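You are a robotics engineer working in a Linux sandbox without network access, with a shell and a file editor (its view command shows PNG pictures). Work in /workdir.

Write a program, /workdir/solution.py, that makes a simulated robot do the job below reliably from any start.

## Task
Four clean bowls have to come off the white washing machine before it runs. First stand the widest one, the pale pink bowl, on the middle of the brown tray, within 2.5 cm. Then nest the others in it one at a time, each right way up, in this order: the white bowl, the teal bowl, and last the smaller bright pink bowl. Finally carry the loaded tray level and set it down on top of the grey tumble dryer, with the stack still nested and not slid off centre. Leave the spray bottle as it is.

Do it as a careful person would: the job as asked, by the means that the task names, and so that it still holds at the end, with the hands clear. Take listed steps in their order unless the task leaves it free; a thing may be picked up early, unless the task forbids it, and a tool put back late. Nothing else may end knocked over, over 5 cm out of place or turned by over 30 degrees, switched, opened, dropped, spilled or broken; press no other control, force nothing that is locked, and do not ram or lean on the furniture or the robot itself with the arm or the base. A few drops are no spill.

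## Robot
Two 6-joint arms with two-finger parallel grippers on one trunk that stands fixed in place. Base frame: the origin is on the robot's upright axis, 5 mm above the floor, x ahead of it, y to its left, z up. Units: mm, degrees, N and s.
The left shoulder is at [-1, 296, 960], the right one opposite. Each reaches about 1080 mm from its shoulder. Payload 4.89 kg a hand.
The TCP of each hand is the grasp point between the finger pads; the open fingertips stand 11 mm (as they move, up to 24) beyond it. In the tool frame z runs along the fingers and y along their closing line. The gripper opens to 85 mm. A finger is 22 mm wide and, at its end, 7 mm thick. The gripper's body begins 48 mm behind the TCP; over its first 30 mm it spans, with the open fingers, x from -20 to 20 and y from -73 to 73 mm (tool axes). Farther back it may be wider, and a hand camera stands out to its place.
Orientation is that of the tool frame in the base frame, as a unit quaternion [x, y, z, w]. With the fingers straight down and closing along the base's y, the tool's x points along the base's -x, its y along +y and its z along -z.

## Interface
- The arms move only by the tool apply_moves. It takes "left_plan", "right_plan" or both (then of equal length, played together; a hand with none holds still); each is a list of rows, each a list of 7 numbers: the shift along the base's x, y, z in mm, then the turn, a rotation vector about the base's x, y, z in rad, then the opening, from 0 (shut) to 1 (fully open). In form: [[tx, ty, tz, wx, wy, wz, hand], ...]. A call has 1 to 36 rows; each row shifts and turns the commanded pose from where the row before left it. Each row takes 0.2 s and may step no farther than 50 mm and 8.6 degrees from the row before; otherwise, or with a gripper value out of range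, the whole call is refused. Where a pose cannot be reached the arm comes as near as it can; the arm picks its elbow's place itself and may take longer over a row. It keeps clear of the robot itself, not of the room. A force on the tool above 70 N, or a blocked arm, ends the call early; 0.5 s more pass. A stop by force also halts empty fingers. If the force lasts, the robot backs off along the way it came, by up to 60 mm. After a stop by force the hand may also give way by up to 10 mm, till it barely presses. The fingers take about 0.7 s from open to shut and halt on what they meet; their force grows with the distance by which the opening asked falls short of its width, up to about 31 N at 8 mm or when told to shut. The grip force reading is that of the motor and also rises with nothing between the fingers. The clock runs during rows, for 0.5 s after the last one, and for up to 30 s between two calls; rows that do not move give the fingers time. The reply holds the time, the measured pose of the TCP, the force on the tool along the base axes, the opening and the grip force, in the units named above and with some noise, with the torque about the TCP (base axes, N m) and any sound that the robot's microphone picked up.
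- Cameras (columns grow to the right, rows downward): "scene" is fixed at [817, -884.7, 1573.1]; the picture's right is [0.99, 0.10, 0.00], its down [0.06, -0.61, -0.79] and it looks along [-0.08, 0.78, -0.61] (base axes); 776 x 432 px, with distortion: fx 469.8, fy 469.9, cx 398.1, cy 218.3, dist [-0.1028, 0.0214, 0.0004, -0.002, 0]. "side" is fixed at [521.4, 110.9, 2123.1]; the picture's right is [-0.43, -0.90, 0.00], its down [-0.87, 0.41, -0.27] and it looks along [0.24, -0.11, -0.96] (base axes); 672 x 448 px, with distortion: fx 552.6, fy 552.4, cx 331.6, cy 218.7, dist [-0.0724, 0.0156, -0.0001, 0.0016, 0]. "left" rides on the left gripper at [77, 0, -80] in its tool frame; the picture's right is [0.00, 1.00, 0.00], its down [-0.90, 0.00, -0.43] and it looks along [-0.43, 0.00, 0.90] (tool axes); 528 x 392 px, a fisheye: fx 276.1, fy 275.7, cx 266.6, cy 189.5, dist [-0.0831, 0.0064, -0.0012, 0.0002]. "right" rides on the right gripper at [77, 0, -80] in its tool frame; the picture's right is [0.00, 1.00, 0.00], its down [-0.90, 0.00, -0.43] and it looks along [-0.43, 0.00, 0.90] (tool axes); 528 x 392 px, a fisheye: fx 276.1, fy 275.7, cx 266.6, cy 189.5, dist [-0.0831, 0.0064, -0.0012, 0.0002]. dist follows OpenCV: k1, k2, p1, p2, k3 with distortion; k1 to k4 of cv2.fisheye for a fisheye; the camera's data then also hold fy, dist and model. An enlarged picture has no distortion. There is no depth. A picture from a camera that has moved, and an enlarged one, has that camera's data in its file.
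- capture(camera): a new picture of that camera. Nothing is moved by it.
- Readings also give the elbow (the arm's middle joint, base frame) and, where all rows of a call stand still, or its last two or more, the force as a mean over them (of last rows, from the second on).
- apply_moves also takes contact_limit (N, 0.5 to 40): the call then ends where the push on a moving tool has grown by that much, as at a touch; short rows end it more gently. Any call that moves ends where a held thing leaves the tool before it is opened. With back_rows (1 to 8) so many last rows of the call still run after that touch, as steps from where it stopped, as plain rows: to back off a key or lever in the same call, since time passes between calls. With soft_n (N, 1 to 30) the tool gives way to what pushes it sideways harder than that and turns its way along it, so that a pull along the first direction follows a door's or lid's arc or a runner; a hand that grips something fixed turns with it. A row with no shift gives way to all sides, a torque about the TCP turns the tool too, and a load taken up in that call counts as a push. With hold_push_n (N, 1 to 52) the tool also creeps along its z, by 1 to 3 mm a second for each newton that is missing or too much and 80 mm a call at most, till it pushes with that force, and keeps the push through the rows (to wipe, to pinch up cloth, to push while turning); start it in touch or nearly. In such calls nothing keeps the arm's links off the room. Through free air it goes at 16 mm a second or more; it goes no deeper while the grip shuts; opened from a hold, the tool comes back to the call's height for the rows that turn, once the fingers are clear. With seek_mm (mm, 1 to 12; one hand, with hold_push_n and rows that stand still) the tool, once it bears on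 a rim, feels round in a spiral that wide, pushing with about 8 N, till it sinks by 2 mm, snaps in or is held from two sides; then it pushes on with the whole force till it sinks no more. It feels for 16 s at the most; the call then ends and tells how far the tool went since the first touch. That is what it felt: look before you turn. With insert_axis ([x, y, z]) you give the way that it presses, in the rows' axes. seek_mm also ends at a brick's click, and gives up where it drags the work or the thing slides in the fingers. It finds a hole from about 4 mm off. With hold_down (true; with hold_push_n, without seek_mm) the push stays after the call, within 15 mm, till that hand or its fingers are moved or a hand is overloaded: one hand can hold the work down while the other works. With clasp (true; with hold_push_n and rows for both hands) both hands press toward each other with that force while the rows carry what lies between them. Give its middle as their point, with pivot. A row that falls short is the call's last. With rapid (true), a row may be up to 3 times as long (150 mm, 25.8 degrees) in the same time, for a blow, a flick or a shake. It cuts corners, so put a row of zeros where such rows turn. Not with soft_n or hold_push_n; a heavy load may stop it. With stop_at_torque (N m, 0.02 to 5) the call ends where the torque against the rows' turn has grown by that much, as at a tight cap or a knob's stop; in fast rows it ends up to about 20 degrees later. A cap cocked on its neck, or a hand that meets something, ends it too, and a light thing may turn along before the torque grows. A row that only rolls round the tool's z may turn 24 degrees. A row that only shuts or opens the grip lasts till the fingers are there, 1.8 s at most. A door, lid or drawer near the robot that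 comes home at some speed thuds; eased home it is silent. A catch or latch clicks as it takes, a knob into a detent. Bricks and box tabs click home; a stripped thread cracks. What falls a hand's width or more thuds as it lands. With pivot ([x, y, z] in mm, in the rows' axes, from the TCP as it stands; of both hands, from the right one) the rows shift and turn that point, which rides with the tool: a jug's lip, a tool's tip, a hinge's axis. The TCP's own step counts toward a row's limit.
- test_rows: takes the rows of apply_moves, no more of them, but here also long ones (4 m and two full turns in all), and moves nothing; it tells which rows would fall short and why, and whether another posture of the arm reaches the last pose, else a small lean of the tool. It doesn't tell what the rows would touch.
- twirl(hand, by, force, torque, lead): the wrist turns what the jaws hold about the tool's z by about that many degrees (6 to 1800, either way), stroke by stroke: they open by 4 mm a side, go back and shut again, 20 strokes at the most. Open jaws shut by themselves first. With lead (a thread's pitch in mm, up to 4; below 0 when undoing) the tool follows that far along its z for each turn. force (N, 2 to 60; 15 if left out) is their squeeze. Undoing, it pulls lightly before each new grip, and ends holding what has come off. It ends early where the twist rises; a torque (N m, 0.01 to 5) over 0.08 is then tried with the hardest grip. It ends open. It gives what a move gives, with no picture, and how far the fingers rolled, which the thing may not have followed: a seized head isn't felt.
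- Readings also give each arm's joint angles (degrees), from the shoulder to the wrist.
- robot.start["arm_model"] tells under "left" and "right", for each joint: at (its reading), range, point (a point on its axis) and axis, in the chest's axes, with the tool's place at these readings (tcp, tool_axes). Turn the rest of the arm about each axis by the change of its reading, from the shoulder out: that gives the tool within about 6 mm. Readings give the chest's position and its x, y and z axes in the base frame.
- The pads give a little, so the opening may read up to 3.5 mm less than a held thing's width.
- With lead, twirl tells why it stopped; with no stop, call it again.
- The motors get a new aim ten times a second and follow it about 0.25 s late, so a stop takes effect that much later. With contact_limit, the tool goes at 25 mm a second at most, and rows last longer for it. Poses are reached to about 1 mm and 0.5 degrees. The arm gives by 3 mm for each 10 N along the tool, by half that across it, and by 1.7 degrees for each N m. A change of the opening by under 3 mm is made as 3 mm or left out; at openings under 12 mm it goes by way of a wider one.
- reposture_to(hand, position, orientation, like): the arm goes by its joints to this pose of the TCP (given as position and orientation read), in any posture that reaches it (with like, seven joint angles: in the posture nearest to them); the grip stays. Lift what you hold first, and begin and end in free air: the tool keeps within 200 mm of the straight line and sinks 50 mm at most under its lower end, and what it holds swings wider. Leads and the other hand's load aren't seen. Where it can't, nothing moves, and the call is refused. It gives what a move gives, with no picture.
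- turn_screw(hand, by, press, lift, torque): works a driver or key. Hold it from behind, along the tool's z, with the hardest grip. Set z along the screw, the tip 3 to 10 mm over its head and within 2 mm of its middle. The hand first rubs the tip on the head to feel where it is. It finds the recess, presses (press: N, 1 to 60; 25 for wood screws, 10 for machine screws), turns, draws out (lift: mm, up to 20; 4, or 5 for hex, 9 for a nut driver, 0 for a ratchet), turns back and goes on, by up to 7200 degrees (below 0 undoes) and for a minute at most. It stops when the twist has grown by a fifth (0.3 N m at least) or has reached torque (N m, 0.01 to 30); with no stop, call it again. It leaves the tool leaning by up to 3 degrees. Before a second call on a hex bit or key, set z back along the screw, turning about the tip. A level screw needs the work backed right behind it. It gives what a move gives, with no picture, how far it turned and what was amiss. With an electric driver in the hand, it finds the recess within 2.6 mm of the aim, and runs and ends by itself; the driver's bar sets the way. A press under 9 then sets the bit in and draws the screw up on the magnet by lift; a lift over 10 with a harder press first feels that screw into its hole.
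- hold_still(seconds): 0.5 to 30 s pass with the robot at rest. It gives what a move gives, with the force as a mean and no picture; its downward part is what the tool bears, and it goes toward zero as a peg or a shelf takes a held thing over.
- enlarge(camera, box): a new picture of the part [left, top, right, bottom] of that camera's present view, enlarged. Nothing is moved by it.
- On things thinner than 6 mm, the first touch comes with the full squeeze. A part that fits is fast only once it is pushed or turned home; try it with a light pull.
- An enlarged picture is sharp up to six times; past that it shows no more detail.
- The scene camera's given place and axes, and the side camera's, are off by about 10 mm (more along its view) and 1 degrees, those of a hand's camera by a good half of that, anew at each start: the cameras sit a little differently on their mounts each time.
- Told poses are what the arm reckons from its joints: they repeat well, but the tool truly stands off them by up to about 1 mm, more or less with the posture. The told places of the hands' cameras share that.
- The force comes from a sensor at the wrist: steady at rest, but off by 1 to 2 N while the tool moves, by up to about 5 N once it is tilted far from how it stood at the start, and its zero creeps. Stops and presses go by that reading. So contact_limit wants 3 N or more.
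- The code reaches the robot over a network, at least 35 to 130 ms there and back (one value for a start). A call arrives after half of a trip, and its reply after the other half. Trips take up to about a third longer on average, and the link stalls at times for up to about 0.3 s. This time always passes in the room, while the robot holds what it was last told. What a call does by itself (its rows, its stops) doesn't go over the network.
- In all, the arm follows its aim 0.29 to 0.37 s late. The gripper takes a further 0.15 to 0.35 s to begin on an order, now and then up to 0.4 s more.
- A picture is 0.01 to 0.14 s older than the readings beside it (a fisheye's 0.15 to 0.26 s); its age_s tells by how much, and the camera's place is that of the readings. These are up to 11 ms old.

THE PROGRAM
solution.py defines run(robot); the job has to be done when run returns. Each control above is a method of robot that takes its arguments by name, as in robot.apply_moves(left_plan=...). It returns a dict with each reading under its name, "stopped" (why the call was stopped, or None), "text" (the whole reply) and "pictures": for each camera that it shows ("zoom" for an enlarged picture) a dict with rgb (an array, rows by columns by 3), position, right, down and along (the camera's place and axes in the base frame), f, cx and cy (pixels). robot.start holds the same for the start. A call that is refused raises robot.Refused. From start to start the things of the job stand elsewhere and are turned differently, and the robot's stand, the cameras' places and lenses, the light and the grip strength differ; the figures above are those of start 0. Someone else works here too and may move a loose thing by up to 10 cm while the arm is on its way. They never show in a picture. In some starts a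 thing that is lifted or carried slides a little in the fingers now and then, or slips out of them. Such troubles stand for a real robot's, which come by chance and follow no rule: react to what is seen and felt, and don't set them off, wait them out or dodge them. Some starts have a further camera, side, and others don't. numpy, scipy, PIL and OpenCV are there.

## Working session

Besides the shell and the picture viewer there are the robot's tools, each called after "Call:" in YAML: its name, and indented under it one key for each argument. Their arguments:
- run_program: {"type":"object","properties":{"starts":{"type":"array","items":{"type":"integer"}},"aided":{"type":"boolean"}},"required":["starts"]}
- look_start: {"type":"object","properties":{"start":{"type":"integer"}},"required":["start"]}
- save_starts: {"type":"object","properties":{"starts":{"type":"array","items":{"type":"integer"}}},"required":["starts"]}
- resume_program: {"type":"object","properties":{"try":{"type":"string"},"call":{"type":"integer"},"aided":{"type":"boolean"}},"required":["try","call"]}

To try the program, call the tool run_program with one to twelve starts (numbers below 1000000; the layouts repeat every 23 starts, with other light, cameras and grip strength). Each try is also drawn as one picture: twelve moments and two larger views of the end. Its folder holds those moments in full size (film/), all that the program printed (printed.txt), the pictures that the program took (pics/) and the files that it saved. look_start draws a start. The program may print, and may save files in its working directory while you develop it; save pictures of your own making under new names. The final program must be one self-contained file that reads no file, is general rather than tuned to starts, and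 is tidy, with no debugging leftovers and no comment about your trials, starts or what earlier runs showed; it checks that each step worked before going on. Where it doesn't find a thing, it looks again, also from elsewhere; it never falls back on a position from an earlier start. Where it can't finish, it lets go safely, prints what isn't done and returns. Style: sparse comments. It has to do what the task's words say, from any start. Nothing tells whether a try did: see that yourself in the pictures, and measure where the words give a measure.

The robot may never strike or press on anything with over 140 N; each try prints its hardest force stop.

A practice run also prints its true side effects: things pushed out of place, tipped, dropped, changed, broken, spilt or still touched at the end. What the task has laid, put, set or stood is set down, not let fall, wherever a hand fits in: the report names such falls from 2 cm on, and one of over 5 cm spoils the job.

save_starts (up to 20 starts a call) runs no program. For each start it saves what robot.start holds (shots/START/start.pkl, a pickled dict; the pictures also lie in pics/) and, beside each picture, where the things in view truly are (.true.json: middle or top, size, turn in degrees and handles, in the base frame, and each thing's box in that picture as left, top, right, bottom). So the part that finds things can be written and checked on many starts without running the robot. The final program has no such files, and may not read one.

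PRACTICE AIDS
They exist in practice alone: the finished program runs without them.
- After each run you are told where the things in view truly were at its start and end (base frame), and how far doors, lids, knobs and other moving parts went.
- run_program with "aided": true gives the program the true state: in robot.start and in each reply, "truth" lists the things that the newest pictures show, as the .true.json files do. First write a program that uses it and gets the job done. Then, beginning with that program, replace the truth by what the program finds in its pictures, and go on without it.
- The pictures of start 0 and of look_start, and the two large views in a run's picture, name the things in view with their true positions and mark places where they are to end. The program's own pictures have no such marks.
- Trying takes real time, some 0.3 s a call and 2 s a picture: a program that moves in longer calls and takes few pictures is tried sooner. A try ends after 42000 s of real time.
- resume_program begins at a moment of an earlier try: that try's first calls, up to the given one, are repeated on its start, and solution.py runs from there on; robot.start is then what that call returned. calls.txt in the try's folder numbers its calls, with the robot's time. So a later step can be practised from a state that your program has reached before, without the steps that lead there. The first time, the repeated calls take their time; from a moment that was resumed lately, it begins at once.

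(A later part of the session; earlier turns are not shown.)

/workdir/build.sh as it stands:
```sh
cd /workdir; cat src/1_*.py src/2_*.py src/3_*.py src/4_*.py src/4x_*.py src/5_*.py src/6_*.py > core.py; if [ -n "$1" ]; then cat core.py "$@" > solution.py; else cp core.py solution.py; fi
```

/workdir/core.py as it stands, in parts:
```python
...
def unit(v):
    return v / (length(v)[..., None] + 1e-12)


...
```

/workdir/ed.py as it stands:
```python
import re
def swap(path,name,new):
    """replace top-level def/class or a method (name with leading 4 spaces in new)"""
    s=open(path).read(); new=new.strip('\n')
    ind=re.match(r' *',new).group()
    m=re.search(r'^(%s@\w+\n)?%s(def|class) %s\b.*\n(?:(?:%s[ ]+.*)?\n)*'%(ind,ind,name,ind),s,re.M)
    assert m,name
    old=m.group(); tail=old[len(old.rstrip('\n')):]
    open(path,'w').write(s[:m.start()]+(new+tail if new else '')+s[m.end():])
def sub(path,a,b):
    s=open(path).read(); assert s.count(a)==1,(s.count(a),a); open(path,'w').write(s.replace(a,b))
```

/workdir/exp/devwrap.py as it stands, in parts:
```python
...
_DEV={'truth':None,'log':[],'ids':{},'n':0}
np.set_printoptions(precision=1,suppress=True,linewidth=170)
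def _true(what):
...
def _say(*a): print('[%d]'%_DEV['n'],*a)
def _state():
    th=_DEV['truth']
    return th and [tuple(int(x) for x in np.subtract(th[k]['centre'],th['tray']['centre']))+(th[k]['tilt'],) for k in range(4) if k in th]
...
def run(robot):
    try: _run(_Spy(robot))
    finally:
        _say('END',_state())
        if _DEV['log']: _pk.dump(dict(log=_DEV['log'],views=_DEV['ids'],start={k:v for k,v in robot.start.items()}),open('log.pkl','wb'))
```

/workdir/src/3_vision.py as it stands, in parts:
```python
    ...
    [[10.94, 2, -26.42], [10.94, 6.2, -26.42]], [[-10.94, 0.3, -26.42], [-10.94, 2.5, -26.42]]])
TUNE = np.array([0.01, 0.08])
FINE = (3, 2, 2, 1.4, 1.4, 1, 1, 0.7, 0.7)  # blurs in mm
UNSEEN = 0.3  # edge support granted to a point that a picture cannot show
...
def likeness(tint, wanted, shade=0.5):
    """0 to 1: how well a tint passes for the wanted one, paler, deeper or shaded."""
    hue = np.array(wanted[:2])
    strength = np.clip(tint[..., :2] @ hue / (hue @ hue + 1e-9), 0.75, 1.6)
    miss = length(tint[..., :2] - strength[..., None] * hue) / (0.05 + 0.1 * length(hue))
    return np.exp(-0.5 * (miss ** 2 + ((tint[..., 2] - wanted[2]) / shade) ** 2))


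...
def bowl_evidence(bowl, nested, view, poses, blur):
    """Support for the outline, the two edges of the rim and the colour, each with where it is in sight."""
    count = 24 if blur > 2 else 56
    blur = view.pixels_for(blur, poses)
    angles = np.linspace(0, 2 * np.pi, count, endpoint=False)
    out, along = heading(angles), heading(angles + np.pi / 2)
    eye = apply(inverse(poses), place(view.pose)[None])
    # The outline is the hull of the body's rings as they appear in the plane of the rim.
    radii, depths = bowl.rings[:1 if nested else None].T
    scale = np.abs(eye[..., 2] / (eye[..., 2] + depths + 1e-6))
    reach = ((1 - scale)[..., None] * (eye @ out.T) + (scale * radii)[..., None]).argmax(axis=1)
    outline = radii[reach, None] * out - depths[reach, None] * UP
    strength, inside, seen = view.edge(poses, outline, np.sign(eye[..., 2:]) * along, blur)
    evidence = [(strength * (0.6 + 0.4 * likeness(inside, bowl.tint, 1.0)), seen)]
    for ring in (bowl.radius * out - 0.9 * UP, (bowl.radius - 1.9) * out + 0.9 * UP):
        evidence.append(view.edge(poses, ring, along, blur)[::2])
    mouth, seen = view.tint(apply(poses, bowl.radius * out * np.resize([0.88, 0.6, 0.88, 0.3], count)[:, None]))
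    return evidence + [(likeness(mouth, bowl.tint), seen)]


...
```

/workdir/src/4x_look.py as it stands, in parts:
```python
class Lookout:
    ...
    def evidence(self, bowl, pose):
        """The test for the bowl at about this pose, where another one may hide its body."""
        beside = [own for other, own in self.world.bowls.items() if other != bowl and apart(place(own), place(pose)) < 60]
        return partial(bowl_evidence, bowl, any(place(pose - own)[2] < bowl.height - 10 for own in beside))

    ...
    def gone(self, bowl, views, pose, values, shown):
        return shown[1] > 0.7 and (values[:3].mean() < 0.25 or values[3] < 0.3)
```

View /workdir/tmp/v.png

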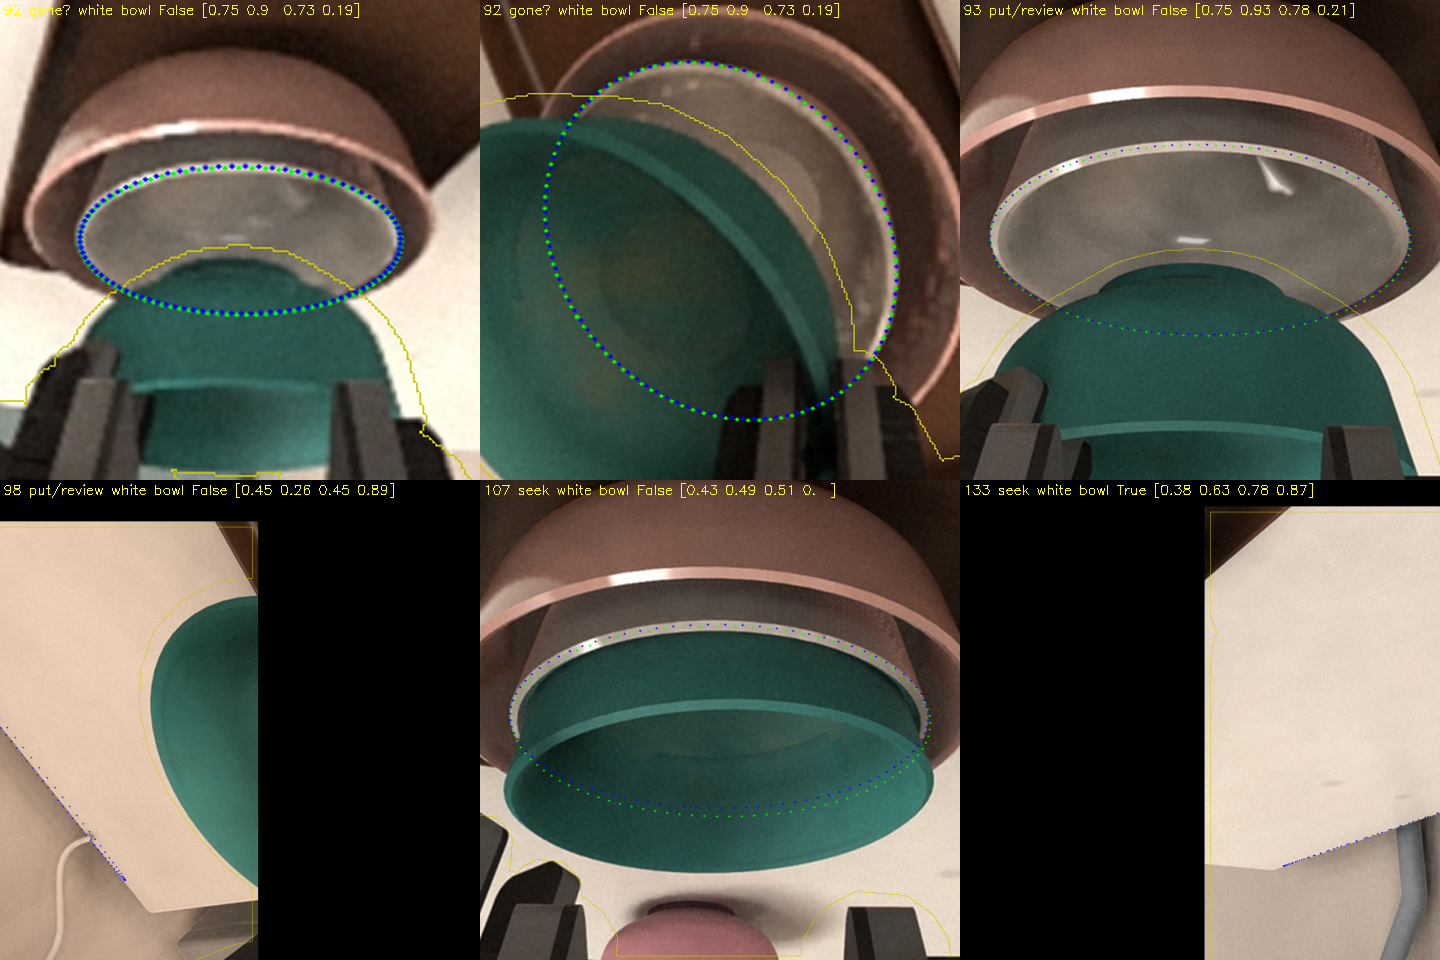

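```bash
cd /workdir && python - <<'E'
from ed import *
sub('src/3_vision.py',"TUNE = np.array([0.01, 0.08])\n","")
sub('src/3_vision.py',"TUNE[0]","0.01")
sub('src/3_vision.py',"TUNE[1]","0.08")
sub('src/3_vision.py',"    return evidence + [(likeness(mouth, bowl.tint), seen)]\n","""    evidence.append((likeness(mouth, bowl.tint, 0.9), seen))
    return [(values, seen & (unit(eye)[..., 2] > 0.22)) for values, seen in evidence]
""")
sub('src/4x_look.py',"(values[:3].mean() < 0.25 or values[3] < 0.3)","values[:3].mean() < 0.25")
E
sh build.sh exp/devwrap.py
```

```text
(no output)
```

Call:
run_program:
  starts: [0]
  aided: true

```text
start 0: the program ran to its end; ended at 256 s after 153 calls; force stops 0; side effects: none; picture: runs/014_start0/film.png
truly, at the start (base frame, mm): manicure bowl middle [947.0, -95.0, 873.0], turned -99.0 degrees; stone tray middle [784.0, -62.0, 856.0], turned -95.0 degrees; rinse bowl middle [1051.0, -322.0, 871.0], turned 88.0 degrees; mixing bowl middle [699.0, -349.0, 871.0], turned -155.0 degrees; mixing bowl middle [854.0, -406.0, 871.0], turned 175.0 degrees; tumble dryer top top [981.0, 406.0, 845.0], turned -95.0 degrees; laundry liquid bottle middle [981.0, -482.0, 1389.0], turned -95.0 degrees
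truly, at the end (base frame, mm): manicure bowl middle [814.0, 319.0, 877.0], turned -98.0 degrees; stone tray middle [816.0, 319.0, 856.0], turned -96.0 degrees; rinse bowl middle [809.0, 316.0, 882.0], turned 90.0 degrees; mixing bowl middle [809.0, 316.0, 901.0], turned -154.0 degrees; mixing bowl middle [809.0, 316.0, 917.0], turned 179.0 degrees; tumble dryer top top [981.0, 406.0, 845.0], turned -95.0 degrees; tumble dryer start button middle [669.0, 178.0, 756.0], slid to -0.0 (shut 0.0, open 2.0); tumble dryer power button middle [678.0, 283.0, 756.0], slid to -0.0 (shut 0.0, open 2.0); tumble dryer program dial middle [684.0, 438.0, 772.0], turned to -0.0 degrees (shut 0.0, open 315.0); washing machine soap drawer middle [754.0, -30.0, 765.0], slid to 0.0 (shut 0.0, open 200.0); glass cleaner spray trigger middle [1110.0, 548.0, 1070.0], turned to -0.0 degrees (shut 0.0, open 20.0)
truly, parts that move: washing machine soap drawer slides from 0 (shut) to 200 (open) mm: 0 at the start, 0 to 0 on the way, 0 at the end; washing machine program dial turns from 0 (shut) to 315 (open) degrees: -0 at the start, -0 to -0 on the way, -0 at the end; tumble dryer start button slides from 0 (shut) to 2 (open) mm: -0 at the start, -0 to -0 on the way, -0 at the end; washing machine power button slides from 0 (shut) to 2 (open) mm: -0 at the start, -0 to -0 on the way, -0 at the end; washing machine start button slides from 0 (shut) to 2 (open) mm: -0 at the start, -0 to -0 on the way, -0 at the end; tumble dryer power button slides from 0 (shut) to 2 (open) mm: -0 at the start, -0 to -0 on the way, -0 at the end; tumble dryer program dial turns from 0 (shut) to 315 (open) degrees: -0 at the start, -0 to -0 on the way, -0 at the end; tumble dryer water tank slides from 0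 (shut) to 200 (open) mm: 0 at the start, 0 to 0 on the way, 0 at the end
93] put/see_held teal bowl [778 -63 971] err [ 1.  -0.6 -1.1] tilt 0/0.3 q 0.89 0.87 0.89 0.79 seen 0.66 ok
[93] put tray [784 -64 842] err [ 0.2 -1.6 -3.2] yaw -0.2 q 0.80 0.77 0.68 seen 1.00 ok
[96] lowered True [-0.1  0.5  1.5] [-0.2, 1.1, 1.3] [(-2, 0, 21, 0), (-7, -2, 26, 1), (-8, -2, 46, 1), (70, -344, 15, 0)]
[97] grip 13.0 [(12.8, [-0.5, 1.4, 0.8])] [(-2, 0, 21, 0), (-6, -2, 26, 0), (-7, -2, 45, 2), (70, -344, 15, 0)]
[101] seek teal bowl [778 -66 926] err [ 0.4 -1.7 -0.5] tilt 2/1.7 q 0.85 0.89 0.85 0.74 seen 1.00 ok
[104] == approach bright pink bowl right lean 18 sway -0
[106] pick tray [784 -66 842] err [-0.  -3.5 -3.2] yaw -0.1 q 0.80 0.57 0.72 seen 0.96 ok
[106] pick bright pink bowl [ 855 -406  897] err [-0.2  0.2  0.4] tilt 0/1.9 q 0.81 0.77 0.70 0.80 seen 0.86 ok
[109] grip 0 [(6.4, [0.3, 1.4, 0.8])] 
[112] put/see_held bright pink bowl [ 855 -406  927] err [ 0.2  0.6 -0.2] tilt 1/0.3 q 0.85 0.77 0.89 0.77 seen 0.64 ok
[112] put tray [784 -66 842] err [ 0.2 -3.6 -3.2] yaw 0.2 q 0.82 0.59 0.71 seen 0.88 ok
[116] put/see_held bright pink bowl [ 811 -210  925] err [ 0.1  0.  -0.4] tilt 2/1.9 q 0.87 0.85 0.92 0.76 seen 0.66 ok
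[116] put tray [784 -63 842] err [ 0.1 -1.1 -3.2] yaw -0.6 q 0.78 0.54 0.72 seen 0.83 ok
[122] put/see_held bright pink bowl [778 -66 991] err [ 0.9 -0.  -1.2] tilt 0/0.5 q 0.89 0.90 0.92 0.77 seen 0.66 ok
[122] put tray [784 -64 842] err [-0.4 -2.2 -3.2] yaw -0.7 q 0.78 0.74 0.72 seen 1.33 ok
[125] lowered True [-0.3  0.3  0.2] [0.2, 1.2, 1.1] [(-2, 0, 21, 0), (-7, -2, 26, 0), (-7, -2, 45, 2), (-7, -3, 62, 0)]
[126] grip 13.0 [(12.8, [-0.1, 0.9, 1.2])] [(-2, 0, 21, 0), (-7, -3, 26, 0), (-7, -3, 45, 1), (-7, -3, 61, 1)]
[129] seek bright pink bowl [779 -66 941] err [ 1.6 -1.2 -1.4] tilt 1/0.6 q 0.85 0.87 0.84 0.81 seen 0.86 ok
[129] == carry plan ([(array([128.,  -6.,  31.]), 'lean 0 sway 15'), (array([-131.,    6.,   30.]), 'lean 8 sway -15')], 'margin 51')
[135] take_tray tray [784 -63 842] err [ 0.4 -0.6 -3.2] yaw -0.5 q 0.74 0.71 0.54 seen 1.00 ok
[139] grip 0 [(3.2, [1.3, -2.0, 1.1]), (4.9, [-2.6, 2.4, 2.9])] 
[145] grip 18.0 [(18.0, [-0.1, 0.2, 0.5]), (18.0, [-1.1, 0.8, 0.5])] [(-2, 0, 21, 0), (-7, -3, 26, 0), (-7, -3, 45, 1), (-7, -3, 61, 1)]
[150] seek tray [817 318 842] err [ 0.9 -0.7 -3.2] yaw 0.1 q 0.76 0.78 0.67 seen 1.75 ok
[153] seek bright pink bowl [810 316 942] err [ 0.3 -0.5 -0.6] tilt 1/1.0 q 0.88 0.89 0.76 0.91 seen 1.00 ok
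[153] END [(-2, 0, 21, 0), (-7, -3, 26, 0), (-7, -3, 45, 1), (-7, -3, 61, 1)]
```

View /workdir/runs/014_start0/film.png

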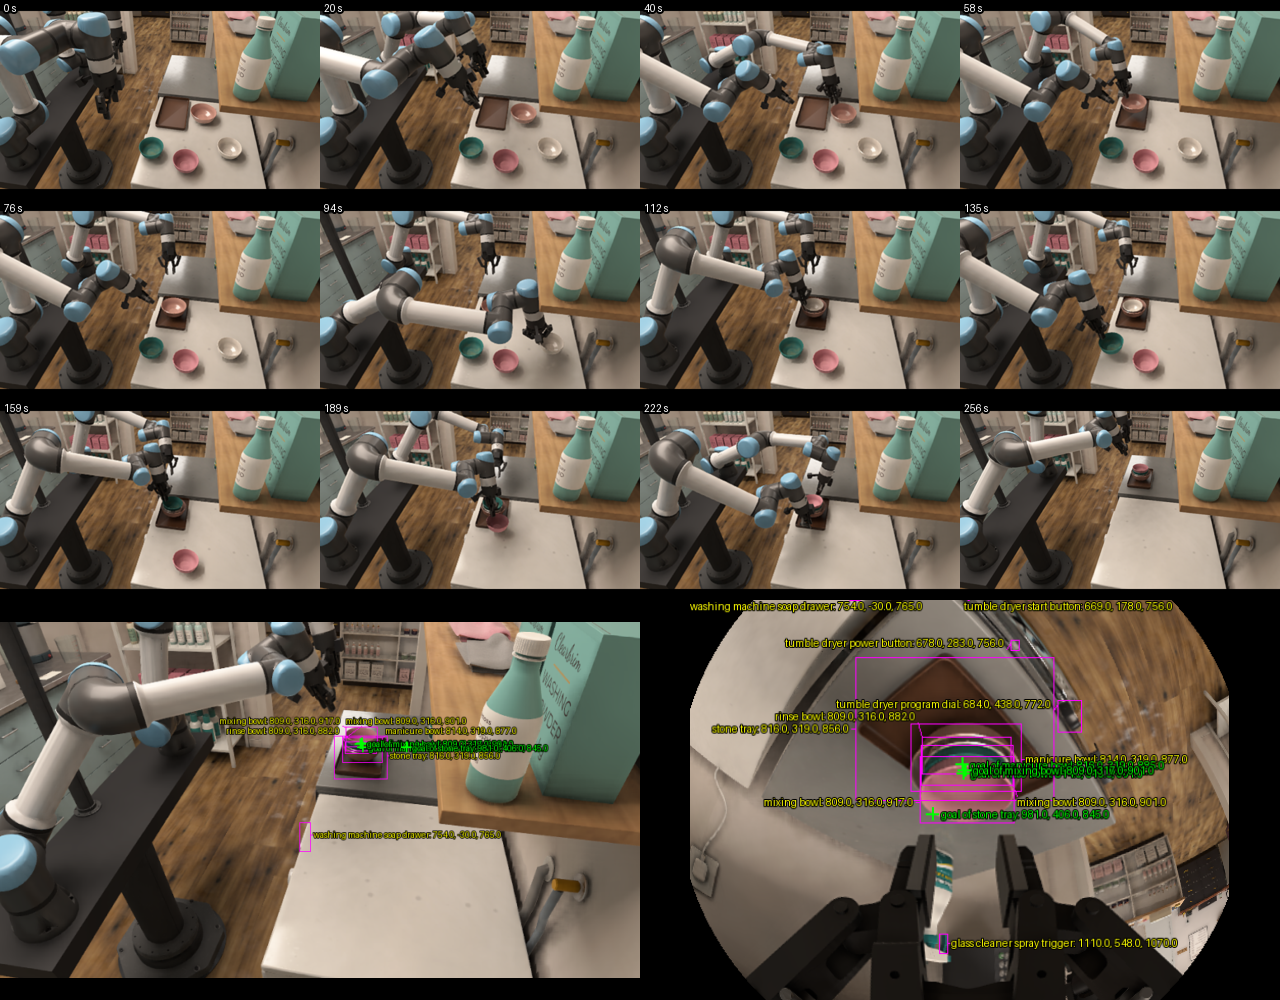

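```bash
cd /workdir && ls runs/014_start0 && du -sh runs && df -h . | tail -1 && cp -r src old/src_b
```

```text
calls.txt
film
film.png
log.pkl
pics
printed.txt
solution.py
436M	runs
/dev/vda        252G  2.0G   80G   3% /
```

```bash
cd /workdir && python - <<'E'
from ed import *
sub('exp/devwrap.py',"np.set_printoptions(","""import builtins as _bi, time as _time
def print(*a):
    with open('dev.txt','a') as f: _bi.print(*a,file=f)
np.set_printoptions(""")
sub('exp/devwrap.py',"        _say('END',_state())\n","        _say('END',_state()); _bi.print('END',_state(),'cpu %.0f'%_time.process_time())\n")
E
sh build.sh exp/devwrap.py; cat dev.py; cat tmp/fake.py
```

```text
import json,glob,pickle,numpy as np,cv2
def load(s):
    st=pickle.load(open(f'shots/{s}/start.pkl','rb')); th={}
    for f in sorted(glob.glob(f'shots/{s}/pics/*.true.json'),key=lambda f:'scene' not in f):
        for t in json.load(open(f))['things']: th[(t['name'],tuple(t.get('centre',t.get('top'))))]=t
    return st,list(th.values())
def room_of(th):
    d=[t for t in th if t['name']=='tumble dryer top'][0]; o=np.array(d['top']); a=np.radians(d['yaw']+90)
    for t in th:
        if t['name']=='washing machine program dial':
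            v=np.array(t['centre'])-o; a=np.arctan2(v[1],v[0])-np.arctan2(-635,-280)
        elif t['name']=='laundry liquid bottle':
            v=np.array(t['centre'])-o; a=np.arctan2(v[1],v[0])-np.arctan2(-885,77)
    return o,(a+np.pi)%(2*np.pi)-np.pi
def proj(p,X):
    d=X-p['position']; x,y,z=d@p['right'],d@p['down'],d@p['along']; k=p.get('dist')
    if p.get('model')=='fisheye':
        r=np.hypot(x,y)+1e-9; t=np.arctan2(r,z); s=t*(1+k[0]*t**2+k[1]*t**4+k[2]*t**6+k[3]*t**8)/r; u,v=x*s,y*s
    else:
        u,v=x/z,y/z
        if k is not None:
            r2=u*u+v*v; s=1+k[0]*r2+k[1]*r2**2+k[4]*r2**3
            u,v=u*s+2*k[2]*u*v+k[3]*(r2+2*u*u),v*s+k[2]*(r2+2*v*v)+2*k[3]*u*v
        u=np.where(z>0,u,99)
    return np.stack([p['f']*u+p['cx'],p.get('fy',p['f'])*v+p['cy']],-1)
def start_views(s):
    import core as C
    st,th=load(s)
    arms={h:C.Arm(h,st) for h in C.HANDS}; T={h:C.pose_of(st[h+'_position'],C.Rotation.from_quat(st[h+'_orientation']).as_matrix()) for h in C.HANDS}
    V={c:C.View(p) for c,p in st['pictures'].items()}
    for h in C.HANDS: V[h].pose=V[h].pose@C.find_mount(V[h],T[h],st[h+'_width'])[0]
    for h in C.HANDS:
        c,r=arms[h].balls(arms[h].solve(T[h]),85)
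        for n,v in V.items(): v.hide_balls(*((c[-12:],r[-12:]+2) if n==h else (c,r)))
    return st,th,V
import sys,time; sys.path.insert(0,'.')
from dev import *
from core import *
np.set_printoptions(precision=0,suppress=True,linewidth=170)
class R: pass
def setup(s):
    st,th=load(s); o,a=room_of(th); r=R(); r.start=st; rig=Rig(r); w=World(level_pose([*o,a]))
    for b,t in zip(BOWLS,[t for t in th if 'bowl' in t['name']]): w.bowls[b]=shift(*t['centre'][:2],o[2]+b.height)
    t=[t for t in th if 'tray' in t['name']][0]; w.tray=level_pose([*t['centre'][:2],o[2],t['yaw']*DEG])
    return rig,w,Planner(rig,w)
def stackup(w):
    z=place(w.tray).copy()
    for b in BOWLS: z=z+b.rise*UP; w.bowls[b]=pose_of(z)
def desc(g): return 'at%s lean %.0f sway %.0f'%(apply(g,np.array([[0,0,TIP]]))[0,:2],np.arcsin(abs(g[2,1]))/DEG,np.arcsin(abs(g[2,0]))/DEG)
if __name__=='__main__':
  for s in range(23):
    rig,w,pl=setup(s); z=place(w.tray).copy(); t0=time.time(); out=[]
    for i,b in enumerate(BOWLS):
        hover=z[2]+b.height+(12 if i else 34); z=z+b.rise*UP
        g=pl.bowl_grasps(b,pose_of(np.array([[z,[*z[:2],hover]]])))
        out.append('%s%.0f/%.0f'%(g[0][0][0],np.arcsin(abs(g[0][1][2,1]))/DEG,np.arcsin(abs(g[0][1][2,0]))/DEG) if g else 'NONE')
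        w.bowls[b]=pose_of(z)
    t1=time.time(); p=pl.carry_to_dryer(w.tray)
    print(s,*out,'|',*( [desc(g) for g in p[0].values()]+['margin %.0f turn %.0f'%(edge_margin(p[1],w.room,DRYER),wrap(yaw_of(p[1])-yaw_of(w.tray))/DEG)] if p else ['NONE']),'%.1f %.1f'%(t1-t0,time.time()-t1))
```

Call:
run_program:
  starts: [1,2,3,5,6,13]
  aided: true

```text
start 1: the program ran to its end; ended at 264 s after 150 calls; force stops 0; side effects: none; picture: runs/015_start1/film.png
truly, at the start (base frame, mm): manicure bowl middle [1017.0, -76.0, 870.0], turned 30.0 degrees; stone tray middle [786.0, -63.0, 853.0], turned -75.0 degrees; rinse bowl middle [1021.0, -292.0, 867.0], turned -136.0 degrees; mixing bowl middle [696.0, -335.0, 867.0], turned -44.0 degrees; mixing bowl middle [850.0, -420.0, 867.0], turned -179.0 degrees; tumble dryer top top [884.0, 402.0, 842.0], turned -89.0 degrees; washing machine program dial middle [621.0, -241.0, 768.0], turned to -0.0 degrees (shut 0.0, open 315.0); tumble dryer program dial middle [584.0, 399.0, 768.0], turned to -0.0 degrees (shut 0.0, open 315.0); washing machine power button middle [633.0, -395.0, 752.0], slid to -0.0 (shut 0.0, open 2.0); washing machine soap drawer middle [708.0, -58.0, 761.0], slid to 0.0 (shut 0.0, open 200.0)
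truly, at the end (base frame, mm): manicure bowl middle [760.0, 297.0, 874.0], turned 29.0 degrees; stone tray middle [766.0, 299.0, 853.0], turned -75.0 degrees; rinse bowl middle [763.0, 300.0, 878.0], turned -138.0 degrees; mixing bowl middle [763.0, 300.0, 897.0], turned -44.0 degrees; mixing bowl middle [763.0, 300.0, 915.0], turned -178.0 degrees; tumble dryer top top [884.0, 402.0, 842.0], turned -89.0 degrees; tumble dryer program dial middle [584.0, 399.0, 768.0], turned to -0.0 degrees (shut 0.0, open 315.0); washing machine soap drawer middle [708.0, -58.0, 761.0], slid to 0.0 (shut 0.0, open 200.0); glass cleaner spray trigger middle [866.0, 648.0, 1067.0], turned to -0.0 degrees (shut 0.0, open 20.0); glass cleaner spray middle [867.0, 612.0, 976.0], turned -89.0 degrees; hand towel middle [1052.0, 319.0, 1306.0], its own corners [[986.0, 416.0, 1295.0], [987.0, 406.0, 1300.0], [969.0, 406.0, 1305.0], [996.0, 413.0, 1312.0]], 28% lying open; hand towel middle [1058.0, 69.0, 1306.0], its own corners [[993.0, 166.0, 1295.0], [993.0, 156.0, 1300.0], [975.0, 156.0, 1305.0], [1003.0, 163.0, 1312.0]], 28% lying open
truly, parts that move: washing machine program dial turns from 0 (shut) to 315 (open) degrees: -0 at the start, -0 to -0 on the way, -0 at the end; tumble dryer program dial turns from 0 (shut) to 315 (open) degrees: -0 at the start, -0 to -0 on the way, -0 at the end; washing machine power button slides from 0 (shut) to 2 (open) mm: -0 at the start, -0 to -0 on the way, -0 at the end; washing machine soap drawer slides from 0 (shut) to 200 (open) mm: 0 at the start, 0 to 0 on the way, 0 at the end; washing machine start button slides from 0 (shut) to 2 (open) mm: -0 at the start, -0 to -0 on the way, -0 at the end; tumble dryer start button slides from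 0 (shut) to 2 (open) mm: -0 at the start, -0 to -0 on the way, -0 at the end; tumble dryer power button slides from 0 (shut) to 2 (open) mm: -0 at the start, -0 to -0 on the way, -0 at the end; tumble dryer water tank slides from 0 (shut) to 200 (open) mm: 0 at the start, 0 to 0 on the way, 0 at the end
END [(-6, -2, 21, 0), (-3, 1, 25, 0), (-3, 1, 44, 0), (-3, 1, 62, 1)] cpu 44

start 2: the program ran to its end; ended at 269 s after 149 calls; force stops 0; side effects: none; picture: runs/015_start2/film.png
truly, at the start (base frame, mm): manicure bowl middle [1035.0, -65.0, 870.0], turned -150.0 degrees; stone tray middle [754.0, -78.0, 852.0], turned 25.0 degrees; rinse bowl middle [1018.0, -272.0, 867.0], turned 112.0 degrees; mixing bowl middle [694.0, -332.0, 867.0], turned 178.0 degrees; mixing bowl middle [847.0, -370.0, 867.0], turned -65.0 degrees; tumble dryer top top [914.0, 451.0, 841.0], turned -92.0 degrees; washing machine program dial middle [615.0, -175.0, 768.0], turned to -0.0 degrees (shut 0.0, open 315.0)
truly, at the end (base frame, mm): manicure bowl middle [822.0, 314.0, 873.0], turned -163.0 degrees; stone tray middle [829.0, 319.0, 852.0], turned 14.0 degrees; rinse bowl middle [826.0, 312.0, 878.0], turned 103.0 degrees; mixing bowl middle [826.0, 312.0, 897.0], turned 168.0 degrees; mixing bowl middle [825.0, 312.0, 916.0], turned -78.0 degrees; tumble dryer top top [914.0, 451.0, 841.0], turned -92.0 degrees; hand towel middle [1077.0, 359.0, 1306.0], its own corners [[1017.0, 459.0, 1294.0], [1017.0, 450.0, 1300.0], [999.0, 450.0, 1305.0], [1027.0, 456.0, 1311.0]], 28% lying open; glass cleaner spray trigger middle [980.0, 696.0, 1067.0], turned to -0.0 degrees (shut 0.0, open 20.0); tumble dryer start button middle [615.0,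 205.0, 752.0], slid to -0.0 (shut 0.0, open 2.0); tumble dryer power button middle [618.0, 310.0, 752.0], slid to -0.0 (shut 0.0, open 2.0); glass cleaner spray middle [979.0, 660.0, 976.0], turned -92.0 degrees; tumble dryer program dial middle [615.0, 465.0, 768.0], turned to -0.0 degrees (shut 0.0, open 315.0); hand towel middle [1085.0, 608.0, 1306.0], its own corners [[1025.0, 709.0, 1294.0], [1025.0, 700.0, 1300.0], [1007.0, 700.0, 1305.0], [1035.0, 706.0, 1311.0]], 29% lying open; washing machine soap drawer middle [712.0, 3.0, 761.0], slid to 0.0 (shut 0.0, open 200.0); tumble dryer water tank middle [703.0, 646.0, 760.0], slid to 0.0 (shut 0.0, open 200.0)
truly, parts that move: washing machine program dial turns from 0 (shut) to 315 (open) degrees: -0 at the start, -0 to -0 on the way, -0 at the end; tumble dryer start button slides from 0 (shut) to 2 (open) mm: -0 at the start, -0 to -0 on the way, -0 at the end; tumble dryer power button slides from 0 (shut) to 2 (open) mm: -0 at the start, -0 to -0 on the way, -0 at the end; washing machine soap drawer slides from 0 (shut) to 200 (open) mm: 0 at the start, 0 to 0 on the way, 0 at the end; washing machine power button slides from 0 (shut) to 2 (open) mm: -0 at the start, -0 to -0 on the way, -0 at the end; tumble dryer program dial turns from 0 (shut) to 315 (open) degrees: -0 at the start, -0 to -0 on the way, -0 at the end; washing machine door turns from 0 (shut) to 130 (open) degrees: 0 at the start, 0 to 0 on the way, 0 at the end; glass cleaner spray trigger turns from 0 (shut) to 20 (open) degrees: -0 at the start, -0 to -0 on the way, -0 at the end
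END [(-7, -5, 21, 0), (-3, -7, 26, 0), (-3, -7, 45, 0), (-4, -7, 64, 1)] cpu 47

start 3: the program crashed; ended at 1333 s after 610 calls; force stops 0; side effects: none; picture: runs/015_start3/film.png
truly, at the start (base frame, mm): manicure bowl middle [1029.0, -12.0, 881.0], turned -6.0 degrees; stone tray middle [787.0, -69.0, 864.0], turned -54.0 degrees; rinse bowl middle [1044.0, -272.0, 879.0], turned -69.0 degrees; mixing bowl middle [717.0, -324.0, 879.0], turned -29.0 degrees; mixing bowl middle [898.0, -378.0, 879.0], turned 96.0 degrees; tumble dryer top top [879.0, 470.0, 853.0], turned -86.0 degrees
truly, at the end (base frame, mm): manicure bowl middle [1035.0, -24.0, 881.0], turned -17.0 degrees; stone tray middle [787.0, -69.0, 864.0], turned -54.0 degrees; rinse bowl middle [1044.0, -272.0, 879.0], turned -69.0 degrees; mixing bowl middle [717.0, -324.0, 879.0], turned -29.0 degrees; mixing bowl middle [898.0, -378.0, 879.0], turned 96.0 degrees; tumble dryer top top [879.0, 470.0, 853.0], turned -86.0 degrees; washing machine cord middle [1185.0, 93.0, 947.0]; washing machine plug middle [1205.0, 99.0, 1083.0], turned -86.0 degrees; washing machine soap drawer middle [719.0, 5.0, 773.0], slid to 0.0 (shut 0.0, open 200.0); washing machine program dial middle [639.0, -181.0, 780.0], turned to -0.0 degrees (shut 0.0, open 315.0); hand towel middle [1065.0, 143.0, 1317.0], its own corners [[996.0, 238.0, 1306.0], [997.0, 229.0, 1312.0], [979.0, 228.0, 1316.0], [1007.0, 236.0, 1323.0]], 28% lying open
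truly, parts that move: washing machine program dial turns from 0 (shut) to 315 (open) degrees: -0 at the start, -0 to -0 on the way, -0 at the end; washing machine power button slides from 0 (shut) to 2 (open) mm: -0 at the start, -0 to -0 on the way, -0 at the end; washing machine start button slides from 0 (shut) to 2 (open) mm: -0 at the start, -0 to -0 on the way, -0 at the end; washing machine soap drawer slides from 0 (shut) to 200 (open) mm: 0 at the start, 0 to 0 on the way, 0 at the end; tumble dryer start button slides from 0 (shut) to 2 (open) mm: -0 at the start, -0 to -0 on the way, -0 at the end
END [(248, 45, 17, 0), (257, -203, 15, 0), (-70, -255, 15, 0), (111, -309, 15, 0)] cpu 428
Traceback (most recent call last):
  File "solution.py", line 1504, in run
    try: _run(_Spy(robot))
         ~~~~^^^^^^^^^^^^^
  File "solution.py", line 1426, in run
    job.work()
    ~~~~~~~~^^
  File "solution.py", line 1421, in work
    raise Unfinished("too many attempts failed")
<run_path>.Unfinished: too many attempts failed

start 5: the program ran to its end; ended at 257 s after 152 calls; force stops 0; side effects: none; picture: runs/015_start5/film.png
truly, at the start (base frame, mm): manicure bowl middle [755.0, -649.0, 886.0], turned -1.0 degrees; stone tray middle [539.0, -551.0, 869.0], turned -126.0 degrees; rinse bowl middle [685.0, -897.0, 883.0], turned -27.0 degrees; mixing bowl middle [380.0, -716.0, 883.0], turned -35.0 degrees; mixing bowl middle [508.0, -867.0, 883.0], turned -146.0 degrees; tumble dryer top top [1024.0, -200.0, 858.0], turned -128.0 degrees; washing machine program dial middle [411.0, -524.0, 784.0], turned to -0.0 degrees (shut 0.0, open 315.0); washing machine power button middle [321.0, -651.0, 768.0], slid to -0.0 (shut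 0.0, open 2.0); laundry liquid bottle middle [536.0, -943.0, 1402.0], turned -128.0 degrees; washing machine start button middle [255.0, -733.0, 768.0], slid to -0.0 (shut 0.0, open 2.0)
truly, at the end (base frame, mm): manicure bowl middle [866.0, -200.0, 890.0], turned -5.0 degrees; stone tray middle [868.0, -204.0, 869.0], turned -126.0 degrees; rinse bowl middle [870.0, -203.0, 894.0], turned -21.0 degrees; mixing bowl middle [870.0, -203.0, 913.0], turned -34.0 degrees; mixing bowl middle [870.0, -203.0, 932.0], turned -145.0 degrees; tumble dryer top top [1024.0, -200.0, 858.0], turned -128.0 degrees; tumble dryer program dial middle [793.0, -10.0, 784.0], turned to -0.0 degrees (shut 0.0, open 315.0); tumble dryer power button middle [703.0, -137.0, 768.0], slid to -0.0 (shut 0.0, open 2.0); tumble dryer start button middle [637.0, -219.0, 768.0], slid to -0.0 (shut 0.0, open 2.0); hand towel middle [1100.0, -372.0, 1322.0], its own corners [[1112.0, -255.0, 1311.0], [1106.0, -263.0, 1316.0], [1092.0, -252.0, 1321.0], [1118.0, -264.0, 1328.0]], 28% lying open; hand towel middle [944.0, -568.0, 1322.0], its own corners [[956.0, -451.0, 1311.0], [951.0, -459.0, 1316.0], [937.0, -448.0, 1321.0], [962.0, -460.0, 1328.0]], 28% lying open; glass cleaner spray trigger middle [1189.0, -177.0, 1083.0], turned to -0.0 degrees (shut 0.0, open 20.0); tumble dryer water tank middle [971.0, 82.0, 776.0], slid to 0.0 (shut 0.0, open 200.0); glass cleaner spray middle [1167.0, -206.0, 993.0], turned -128.0 degrees
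truly, parts that move: washing machine program dial turns from 0 (shut) to 315 (open) degrees: -0 at the start, -0 to -0 on the way, -0 at the end; washing machine power button slides from 0 (shut) to 2 (open) mm: -0 at the start, -0 to -0 on the way, -0 at the end; washing machine start button slides from 0 (shut) to 2 (open) mm: -0 at the start, -0 to -0 on the way, -0 at the end; tumble dryer start button slides from 0 (shut) to 2 (open) mm: -0 at the start, -0 to -0 on the way, -0 at the end; tumble dryer program dial turns from 0 (shut) to 315 (open) degrees: -0 at the start, -0 to -0 on the way, -0 at the end; tumble dryer power button slides from 0 (shut) to 2 (open) mm: -0 at the start, -0 to -0 on the way, -0 at the end; washing machine soap drawer slides from 0 (shut) to 200 (open) mm: 0 at the start, 0 to 0 on the way, 0 at the end; tumble dryer water tank slides from 0 (shut) to 200 (open) mm: 0 at the start, 0 to 0 on the way, 0 at the end
END [(-2, 4, 21, 0), (2, 1, 25, 0), (2, 1, 44, 1), (2, 1, 63, 0)] cpu 46

start 6: the program ran to its end; ended at 313 s after 175 calls; force stops 0; side effects: none; picture: runs/015_start6/film.png
truly, at the start (base frame, mm): manicure bowl middle [836.0, -43.0, 886.0], turned 155.0 degrees; stone tray middle [608.0, 70.0, 868.0], turned -150.0 degrees; rinse bowl middle [675.0, -259.0, 883.0], turned -47.0 degrees; mixing bowl middle [395.0, -60.0, 883.0], turned 131.0 degrees; mixing bowl middle [476.0, -230.0, 883.0], turned -23.0 degrees; tumble dryer top top [1117.0, 316.0, 857.0], turned -139.0 degrees; laundry liquid bottle middle [505.0, -328.0, 1401.0], turned -139.0 degrees; washing powder box middle [633.0, -365.0, 1407.0], turned -140.0 degrees; washing machine program dial middle [456.0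, 106.0, 784.0], turned to -0.0 degrees (shut 0.0, open 315.0); washing powder box middle [759.0, -256.0, 1407.0], turned -139.0 degrees
truly, at the end (base frame, mm): manicure bowl middle [935.0, 373.0, 890.0], turned 169.0 degrees; stone tray middle [937.0, 368.0, 868.0], turned -138.0 degrees; rinse bowl middle [930.0, 379.0, 894.0], turned -31.0 degrees; mixing bowl middle [930.0, 379.0, 908.0], turned 149.0 degrees; mixing bowl middle [930.0, 379.0, 925.0], turned -8.0 degrees; tumble dryer top top [1117.0, 316.0, 857.0], turned -139.0 degrees; tumble dryer start button middle [733.0, 366.0, 768.0], slid to -0.0 (shut 0.0, open 2.0); washing machine soap drawer middle [652.0, 157.0, 777.0], slid to 0.0 (shut 0.0, open 200.0); tumble dryer power button middle [812.0, 436.0, 768.0], slid to -0.0 (shut 0.0, open 2.0); tumble dryer program dial middle [923.0, 544.0, 784.0], turned to -0.0 degrees (shut 0.0, open 315.0); washing machine program dial middle [456.0, 106.0, 784.0], turned to -0.0 degrees (shut 0.0, open 315.0)
truly, parts that move: washing machine program dial turns from 0 (shut) to 315 (open) degrees: -0 at the start, -0 to -0 on the way, -0 at the end; washing machine soap drawer slides from 0 (shut) to 200 (open) mm: 0 at the start, 0 to 0 on the way, 0 at the end; washing machine power button slides from 0 (shut) to 2 (open) mm: -0 at the start, -0 to -0 on the way, -0 at the end; tumble dryer start button slides from 0 (shut) to 2 (open) mm: -0 at the start, -0 to -0 on the way, -0 at the end; washing machine start button slides from 0 (shut) to 2 (open) mm: -0 at the start, -0 to -0 on the way, -0 at the end; tumble dryer power button slides from 0 (shut) to 2 (open) mm: -0 at the start, -0 to -0 on the way, -0 at the end; washing machine door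 turns from 0 (shut) to 130 (open) degrees: 0 at the start, 0 to 0 on the way, 0 at the end; tumble dryer program dial turns from 0 (shut) to 315 (open) degrees: -0 at the start, -0 to -0 on the way, -0 at the end
END [(-2, 5, 22, 0), (-7, 11, 26, 0), (-7, 11, 40, 0), (-7, 11, 57, 1)] cpu 50

start 13: the program crashed; ended at 1274 s after 594 calls; force stops 0; side effects: none; picture: runs/015_start13/film.png
truly, at the start (base frame, mm): manicure bowl middle [1059.0, -80.0, 878.0], turned -45.0 degrees; stone tray middle [791.0, -140.0, 861.0], turned -2.0 degrees; rinse bowl middle [1099.0, -315.0, 876.0], turned 154.0 degrees; mixing bowl middle [754.0, -384.0, 876.0], turned 74.0 degrees; mixing bowl middle [916.0, -415.0, 876.0], turned 18.0 degrees; tumble dryer top top [986.0, 427.0, 850.0], turned -92.0 degrees
truly, at the end (base frame, mm): manicure bowl middle [794.0, -137.0, 882.0], turned -46.0 degrees; stone tray middle [792.0, -140.0, 861.0], turned -2.0 degrees; rinse bowl middle [1114.0, -308.0, 876.0], turned 167.0 degrees; mixing bowl middle [754.0, -384.0, 876.0], turned 74.0 degrees; mixing bowl middle [916.0, -415.0, 876.0], turned 18.0 degrees; tumble dryer top top [986.0, 427.0, 850.0], turned -92.0 degrees; washing machine soap drawer middle [782.0, -21.0, 770.0], slid to 0.0 (shut 0.0, open 200.0); washing machine cord middle [1253.0, 22.0, 945.0]
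truly, parts that move: washing machine program dial turns from 0 (shut) to 315 (open) degrees: -0 at the start, -0 to -0 on the way, -0 at the end; tumble dryer start button slides from 0 (shut) to 2 (open) mm: -0 at the start, -0 to -0 on the way, -0 at the end; tumble dryer power button slides from 0 (shut) to 2 (open) mm: -0 at the start, -0 to -0 on the way, -0 at the end; washing machine power button slides from 0 (shut) to 2 (open) mm: -0 at the start, -0 to -0 on the way, -0 at the end; washing machine start button slides from 0 (shut) to 2 (open) mm: -0 at the start, -0 to -0 on the way, -0 at the end; washing machine soap drawer slides from 0 (shut) to 200 (open) mm: 0 at the start, 0 to 0 on the way, 0 at the end
END [(2, 3, 21, 0), (322, -168, 15, 0), (-38, -244, 15, 0), (124, -275, 15, 0)] cpu 409
Traceback (most recent call last):
  File "solution.py", line 1504, in run
    try: _run(_Spy(robot))
         ~~~~^^^^^^^^^^^^^
  File "solution.py", line 1426, in run
    job.work()
    ~~~~~~~~^^
  File "solution.py", line 1421, in work
    raise Unfinished("too many attempts failed")
<run_path>.Unfinished: too many attempts failed
```

```bash
cd /workdir; sed -n 1,26p runs/015_start3/dev.txt | cut -c1-170; grep -c "NO WAY" runs/015_start*/dev.txt; grep -E "FAILED|STOP|SHORT|TEXT| NO$" runs/015_start{1,2,5,6}/dev.txt | cut -c1-190 | head -20
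```

```text
[11] survey tray [789 -69 850] err [ 1.9  0.3 -3.3] yaw 0.2 q 0.79 0.80 0.88 seen 5.50 ok
[12] survey teal bowl [ 719 -325  902] err [ 2.3 -1.3 -2.5] tilt 0/0.1 q 0.87 0.89 0.80 0.89 seen 1.00 ok
[13] survey bright pink bowl [ 899 -378  904] err [ 0.7 -0.3 -0.3] tilt 0/0.2 q 0.85 0.84 0.81 0.97 seen 1.00 ok
[14] survey pale pink bowl [1029  -11  908] err [ 0.4  1.  -1. ] tilt 0/0.2 q 0.65 0.79 0.74 0.99 seen 1.00 ok
[15] survey white bowl [1046 -272  902] err [ 2.6  0.4 -1.8] tilt 0/0.2 q 0.66 0.70 0.61 0.82 seen 1.00 ok
[15] room err [-1.3 -0.3 -3.3] -0.4 clutter 18
[17] == approach pale pink bowl left lean 28 sway -0
[19] pick tray [790 -67 850] err [ 3.4  1.9 -3.3] yaw 0.1 q 0.65 0.82 0.79 seen 1.00 ok
[19] pick pale pink bowl [1029  -12  908] err [ 0.1  0.3 -1.1] tilt 0/0.2 q 0.52 0.69 0.77 0.96 seen 0.84 ok
[22] grip 0 [(6.4, [0.6, 0.4, 0.3])] 
[25] put/see_held pale pink bowl [1028  -12  949] err [ 0.5  0.3 -1.6] tilt 9/9.1 q 0.51 0.69 0.71 0.95 seen 0.68 ok
[25] put tray [790 -67 850] err [ 3.5  1.9 -3.3] yaw -0.0 q 0.67 0.81 0.81 seen 1.00 ok
[25] NO WAY
[27] grip 13.0 [(13.1, [1.1, -0.4, 0.6])] [(245, 55, 20, 6), (257, -203, 15, 0), (-70, -255, 15, 0), (111, -309, 15, 0)]
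[30] seek pale pink bowl [1029  -12  907] err [ 1.1 -0.  -2.2] tilt 0/0.6 q 0.52 0.71 0.73 0.95 seen 0.84 ok
[32] == approach pale pink bowl left lean 28 sway -0
[34] pick tray [791 -67 850] err [ 3.5  1.7 -3.3] yaw 0.0 q 0.65 0.81 0.79 seen 1.00 ok
[34] pick pale pink bowl [1028  -12  907] err [ 0.4  0.  -1.9] tilt 0/0.2 q 0.54 0.70 0.74 0.96 seen 0.84 ok
[37] grip 0 [(6.4, [0.4, 0.6, 0.3])] 
[40] put/see_held pale pink bowl [1027  -12  950] err [ 0.8  0.  -1.8] tilt 9/9.4 q 0.50 0.69 0.73 0.94 seen 0.68 ok
[40] put tray [790 -67 850] err [ 3.3  1.6 -3.3] yaw -0.1 q 0.68 0.81 0.80 seen 1.00 ok
[40] NO WAY
[42] grip 13.0 [(13.1, [0.2, 0.1, 1.7])] [(244, 54, 20, 6), (257, -203, 15, 0), (-70, -255, 15, 0), (111, -309, 15, 0)]
[45] seek pale pink bowl [1027  -12  907] err [ 1.5 -0.4 -2.4] tilt 0/0.6 q 0.52 0.71 0.72 0.95 seen 0.82 ok
[47] == approach pale pink bowl left lean 28 sway -0
[49] pick tray [791 -67 850] err [ 3.5  1.7 -3.3] yaw -0.0 q 0.65 0.81 0.79 seen 1.00 ok
runs/015_start1/dev.txt:0
runs/015_start13/dev.txt:36
runs/015_start2/dev.txt:0
runs/015_start3/dev.txt:40
runs/015_start5/dev.txt:0
runs/015_start6/dev.txt:0
runs/015_start2/dev.txt:[141] GO FAILED left [ 803.9  419.5 1126.8]
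runs/015_start5/dev.txt:[19] pick pale pink bowl [ 765 -643  915] err [-85.3  -1.6   0.6] tilt 0/4.5 q 0.07 0.08 0.07 0.43 seen 0.75 NO
runs/015_start5/dev.txt:[62] put/see_held white bowl [ 600 -690  938] err [-0.3 -0.3  0.3] tilt 2/1.2 q 0.43 0.42 0.34 0.87 seen 0.64 NO
runs/015_start5/dev.txt:[62] put/see_held white bowl [ 596 -689  946] err [3.6 0.7 9.6] tilt 2/18.1 q 0.28 0.29 0.27 0.92 seen 0.62 NO
runs/015_start5/dev.txt:[67] put/see_held white bowl [ 543 -556  981] err [ 0.2 -0.8 -0.8] tilt 2/0.8 q 0.37 0.51 0.34 0.84 seen 0.66 NO
runs/015_start5/dev.txt:[67] put/see_held white bowl [ 544 -556  980] err [ 1.1 -1.4 -1.5] tilt 2/1.7 q 0.38 0.56 0.31 0.84 seen 0.66 NO
runs/015_start6/dev.txt:[58] put/see_held white bowl [639 -74 937] err [-0.3 -0.4 -2. ] tilt 0/1.8 q 0.34 0.35 0.48 0.89 seen 0.61 NO
runs/015_start6/dev.txt:[58] put/see_held white bowl [639 -74 938] err [ 0.6 -1.2 -1.2] tilt 0/1.2 q 0.30 0.38 0.47 0.88 seen 0.62 NO
```

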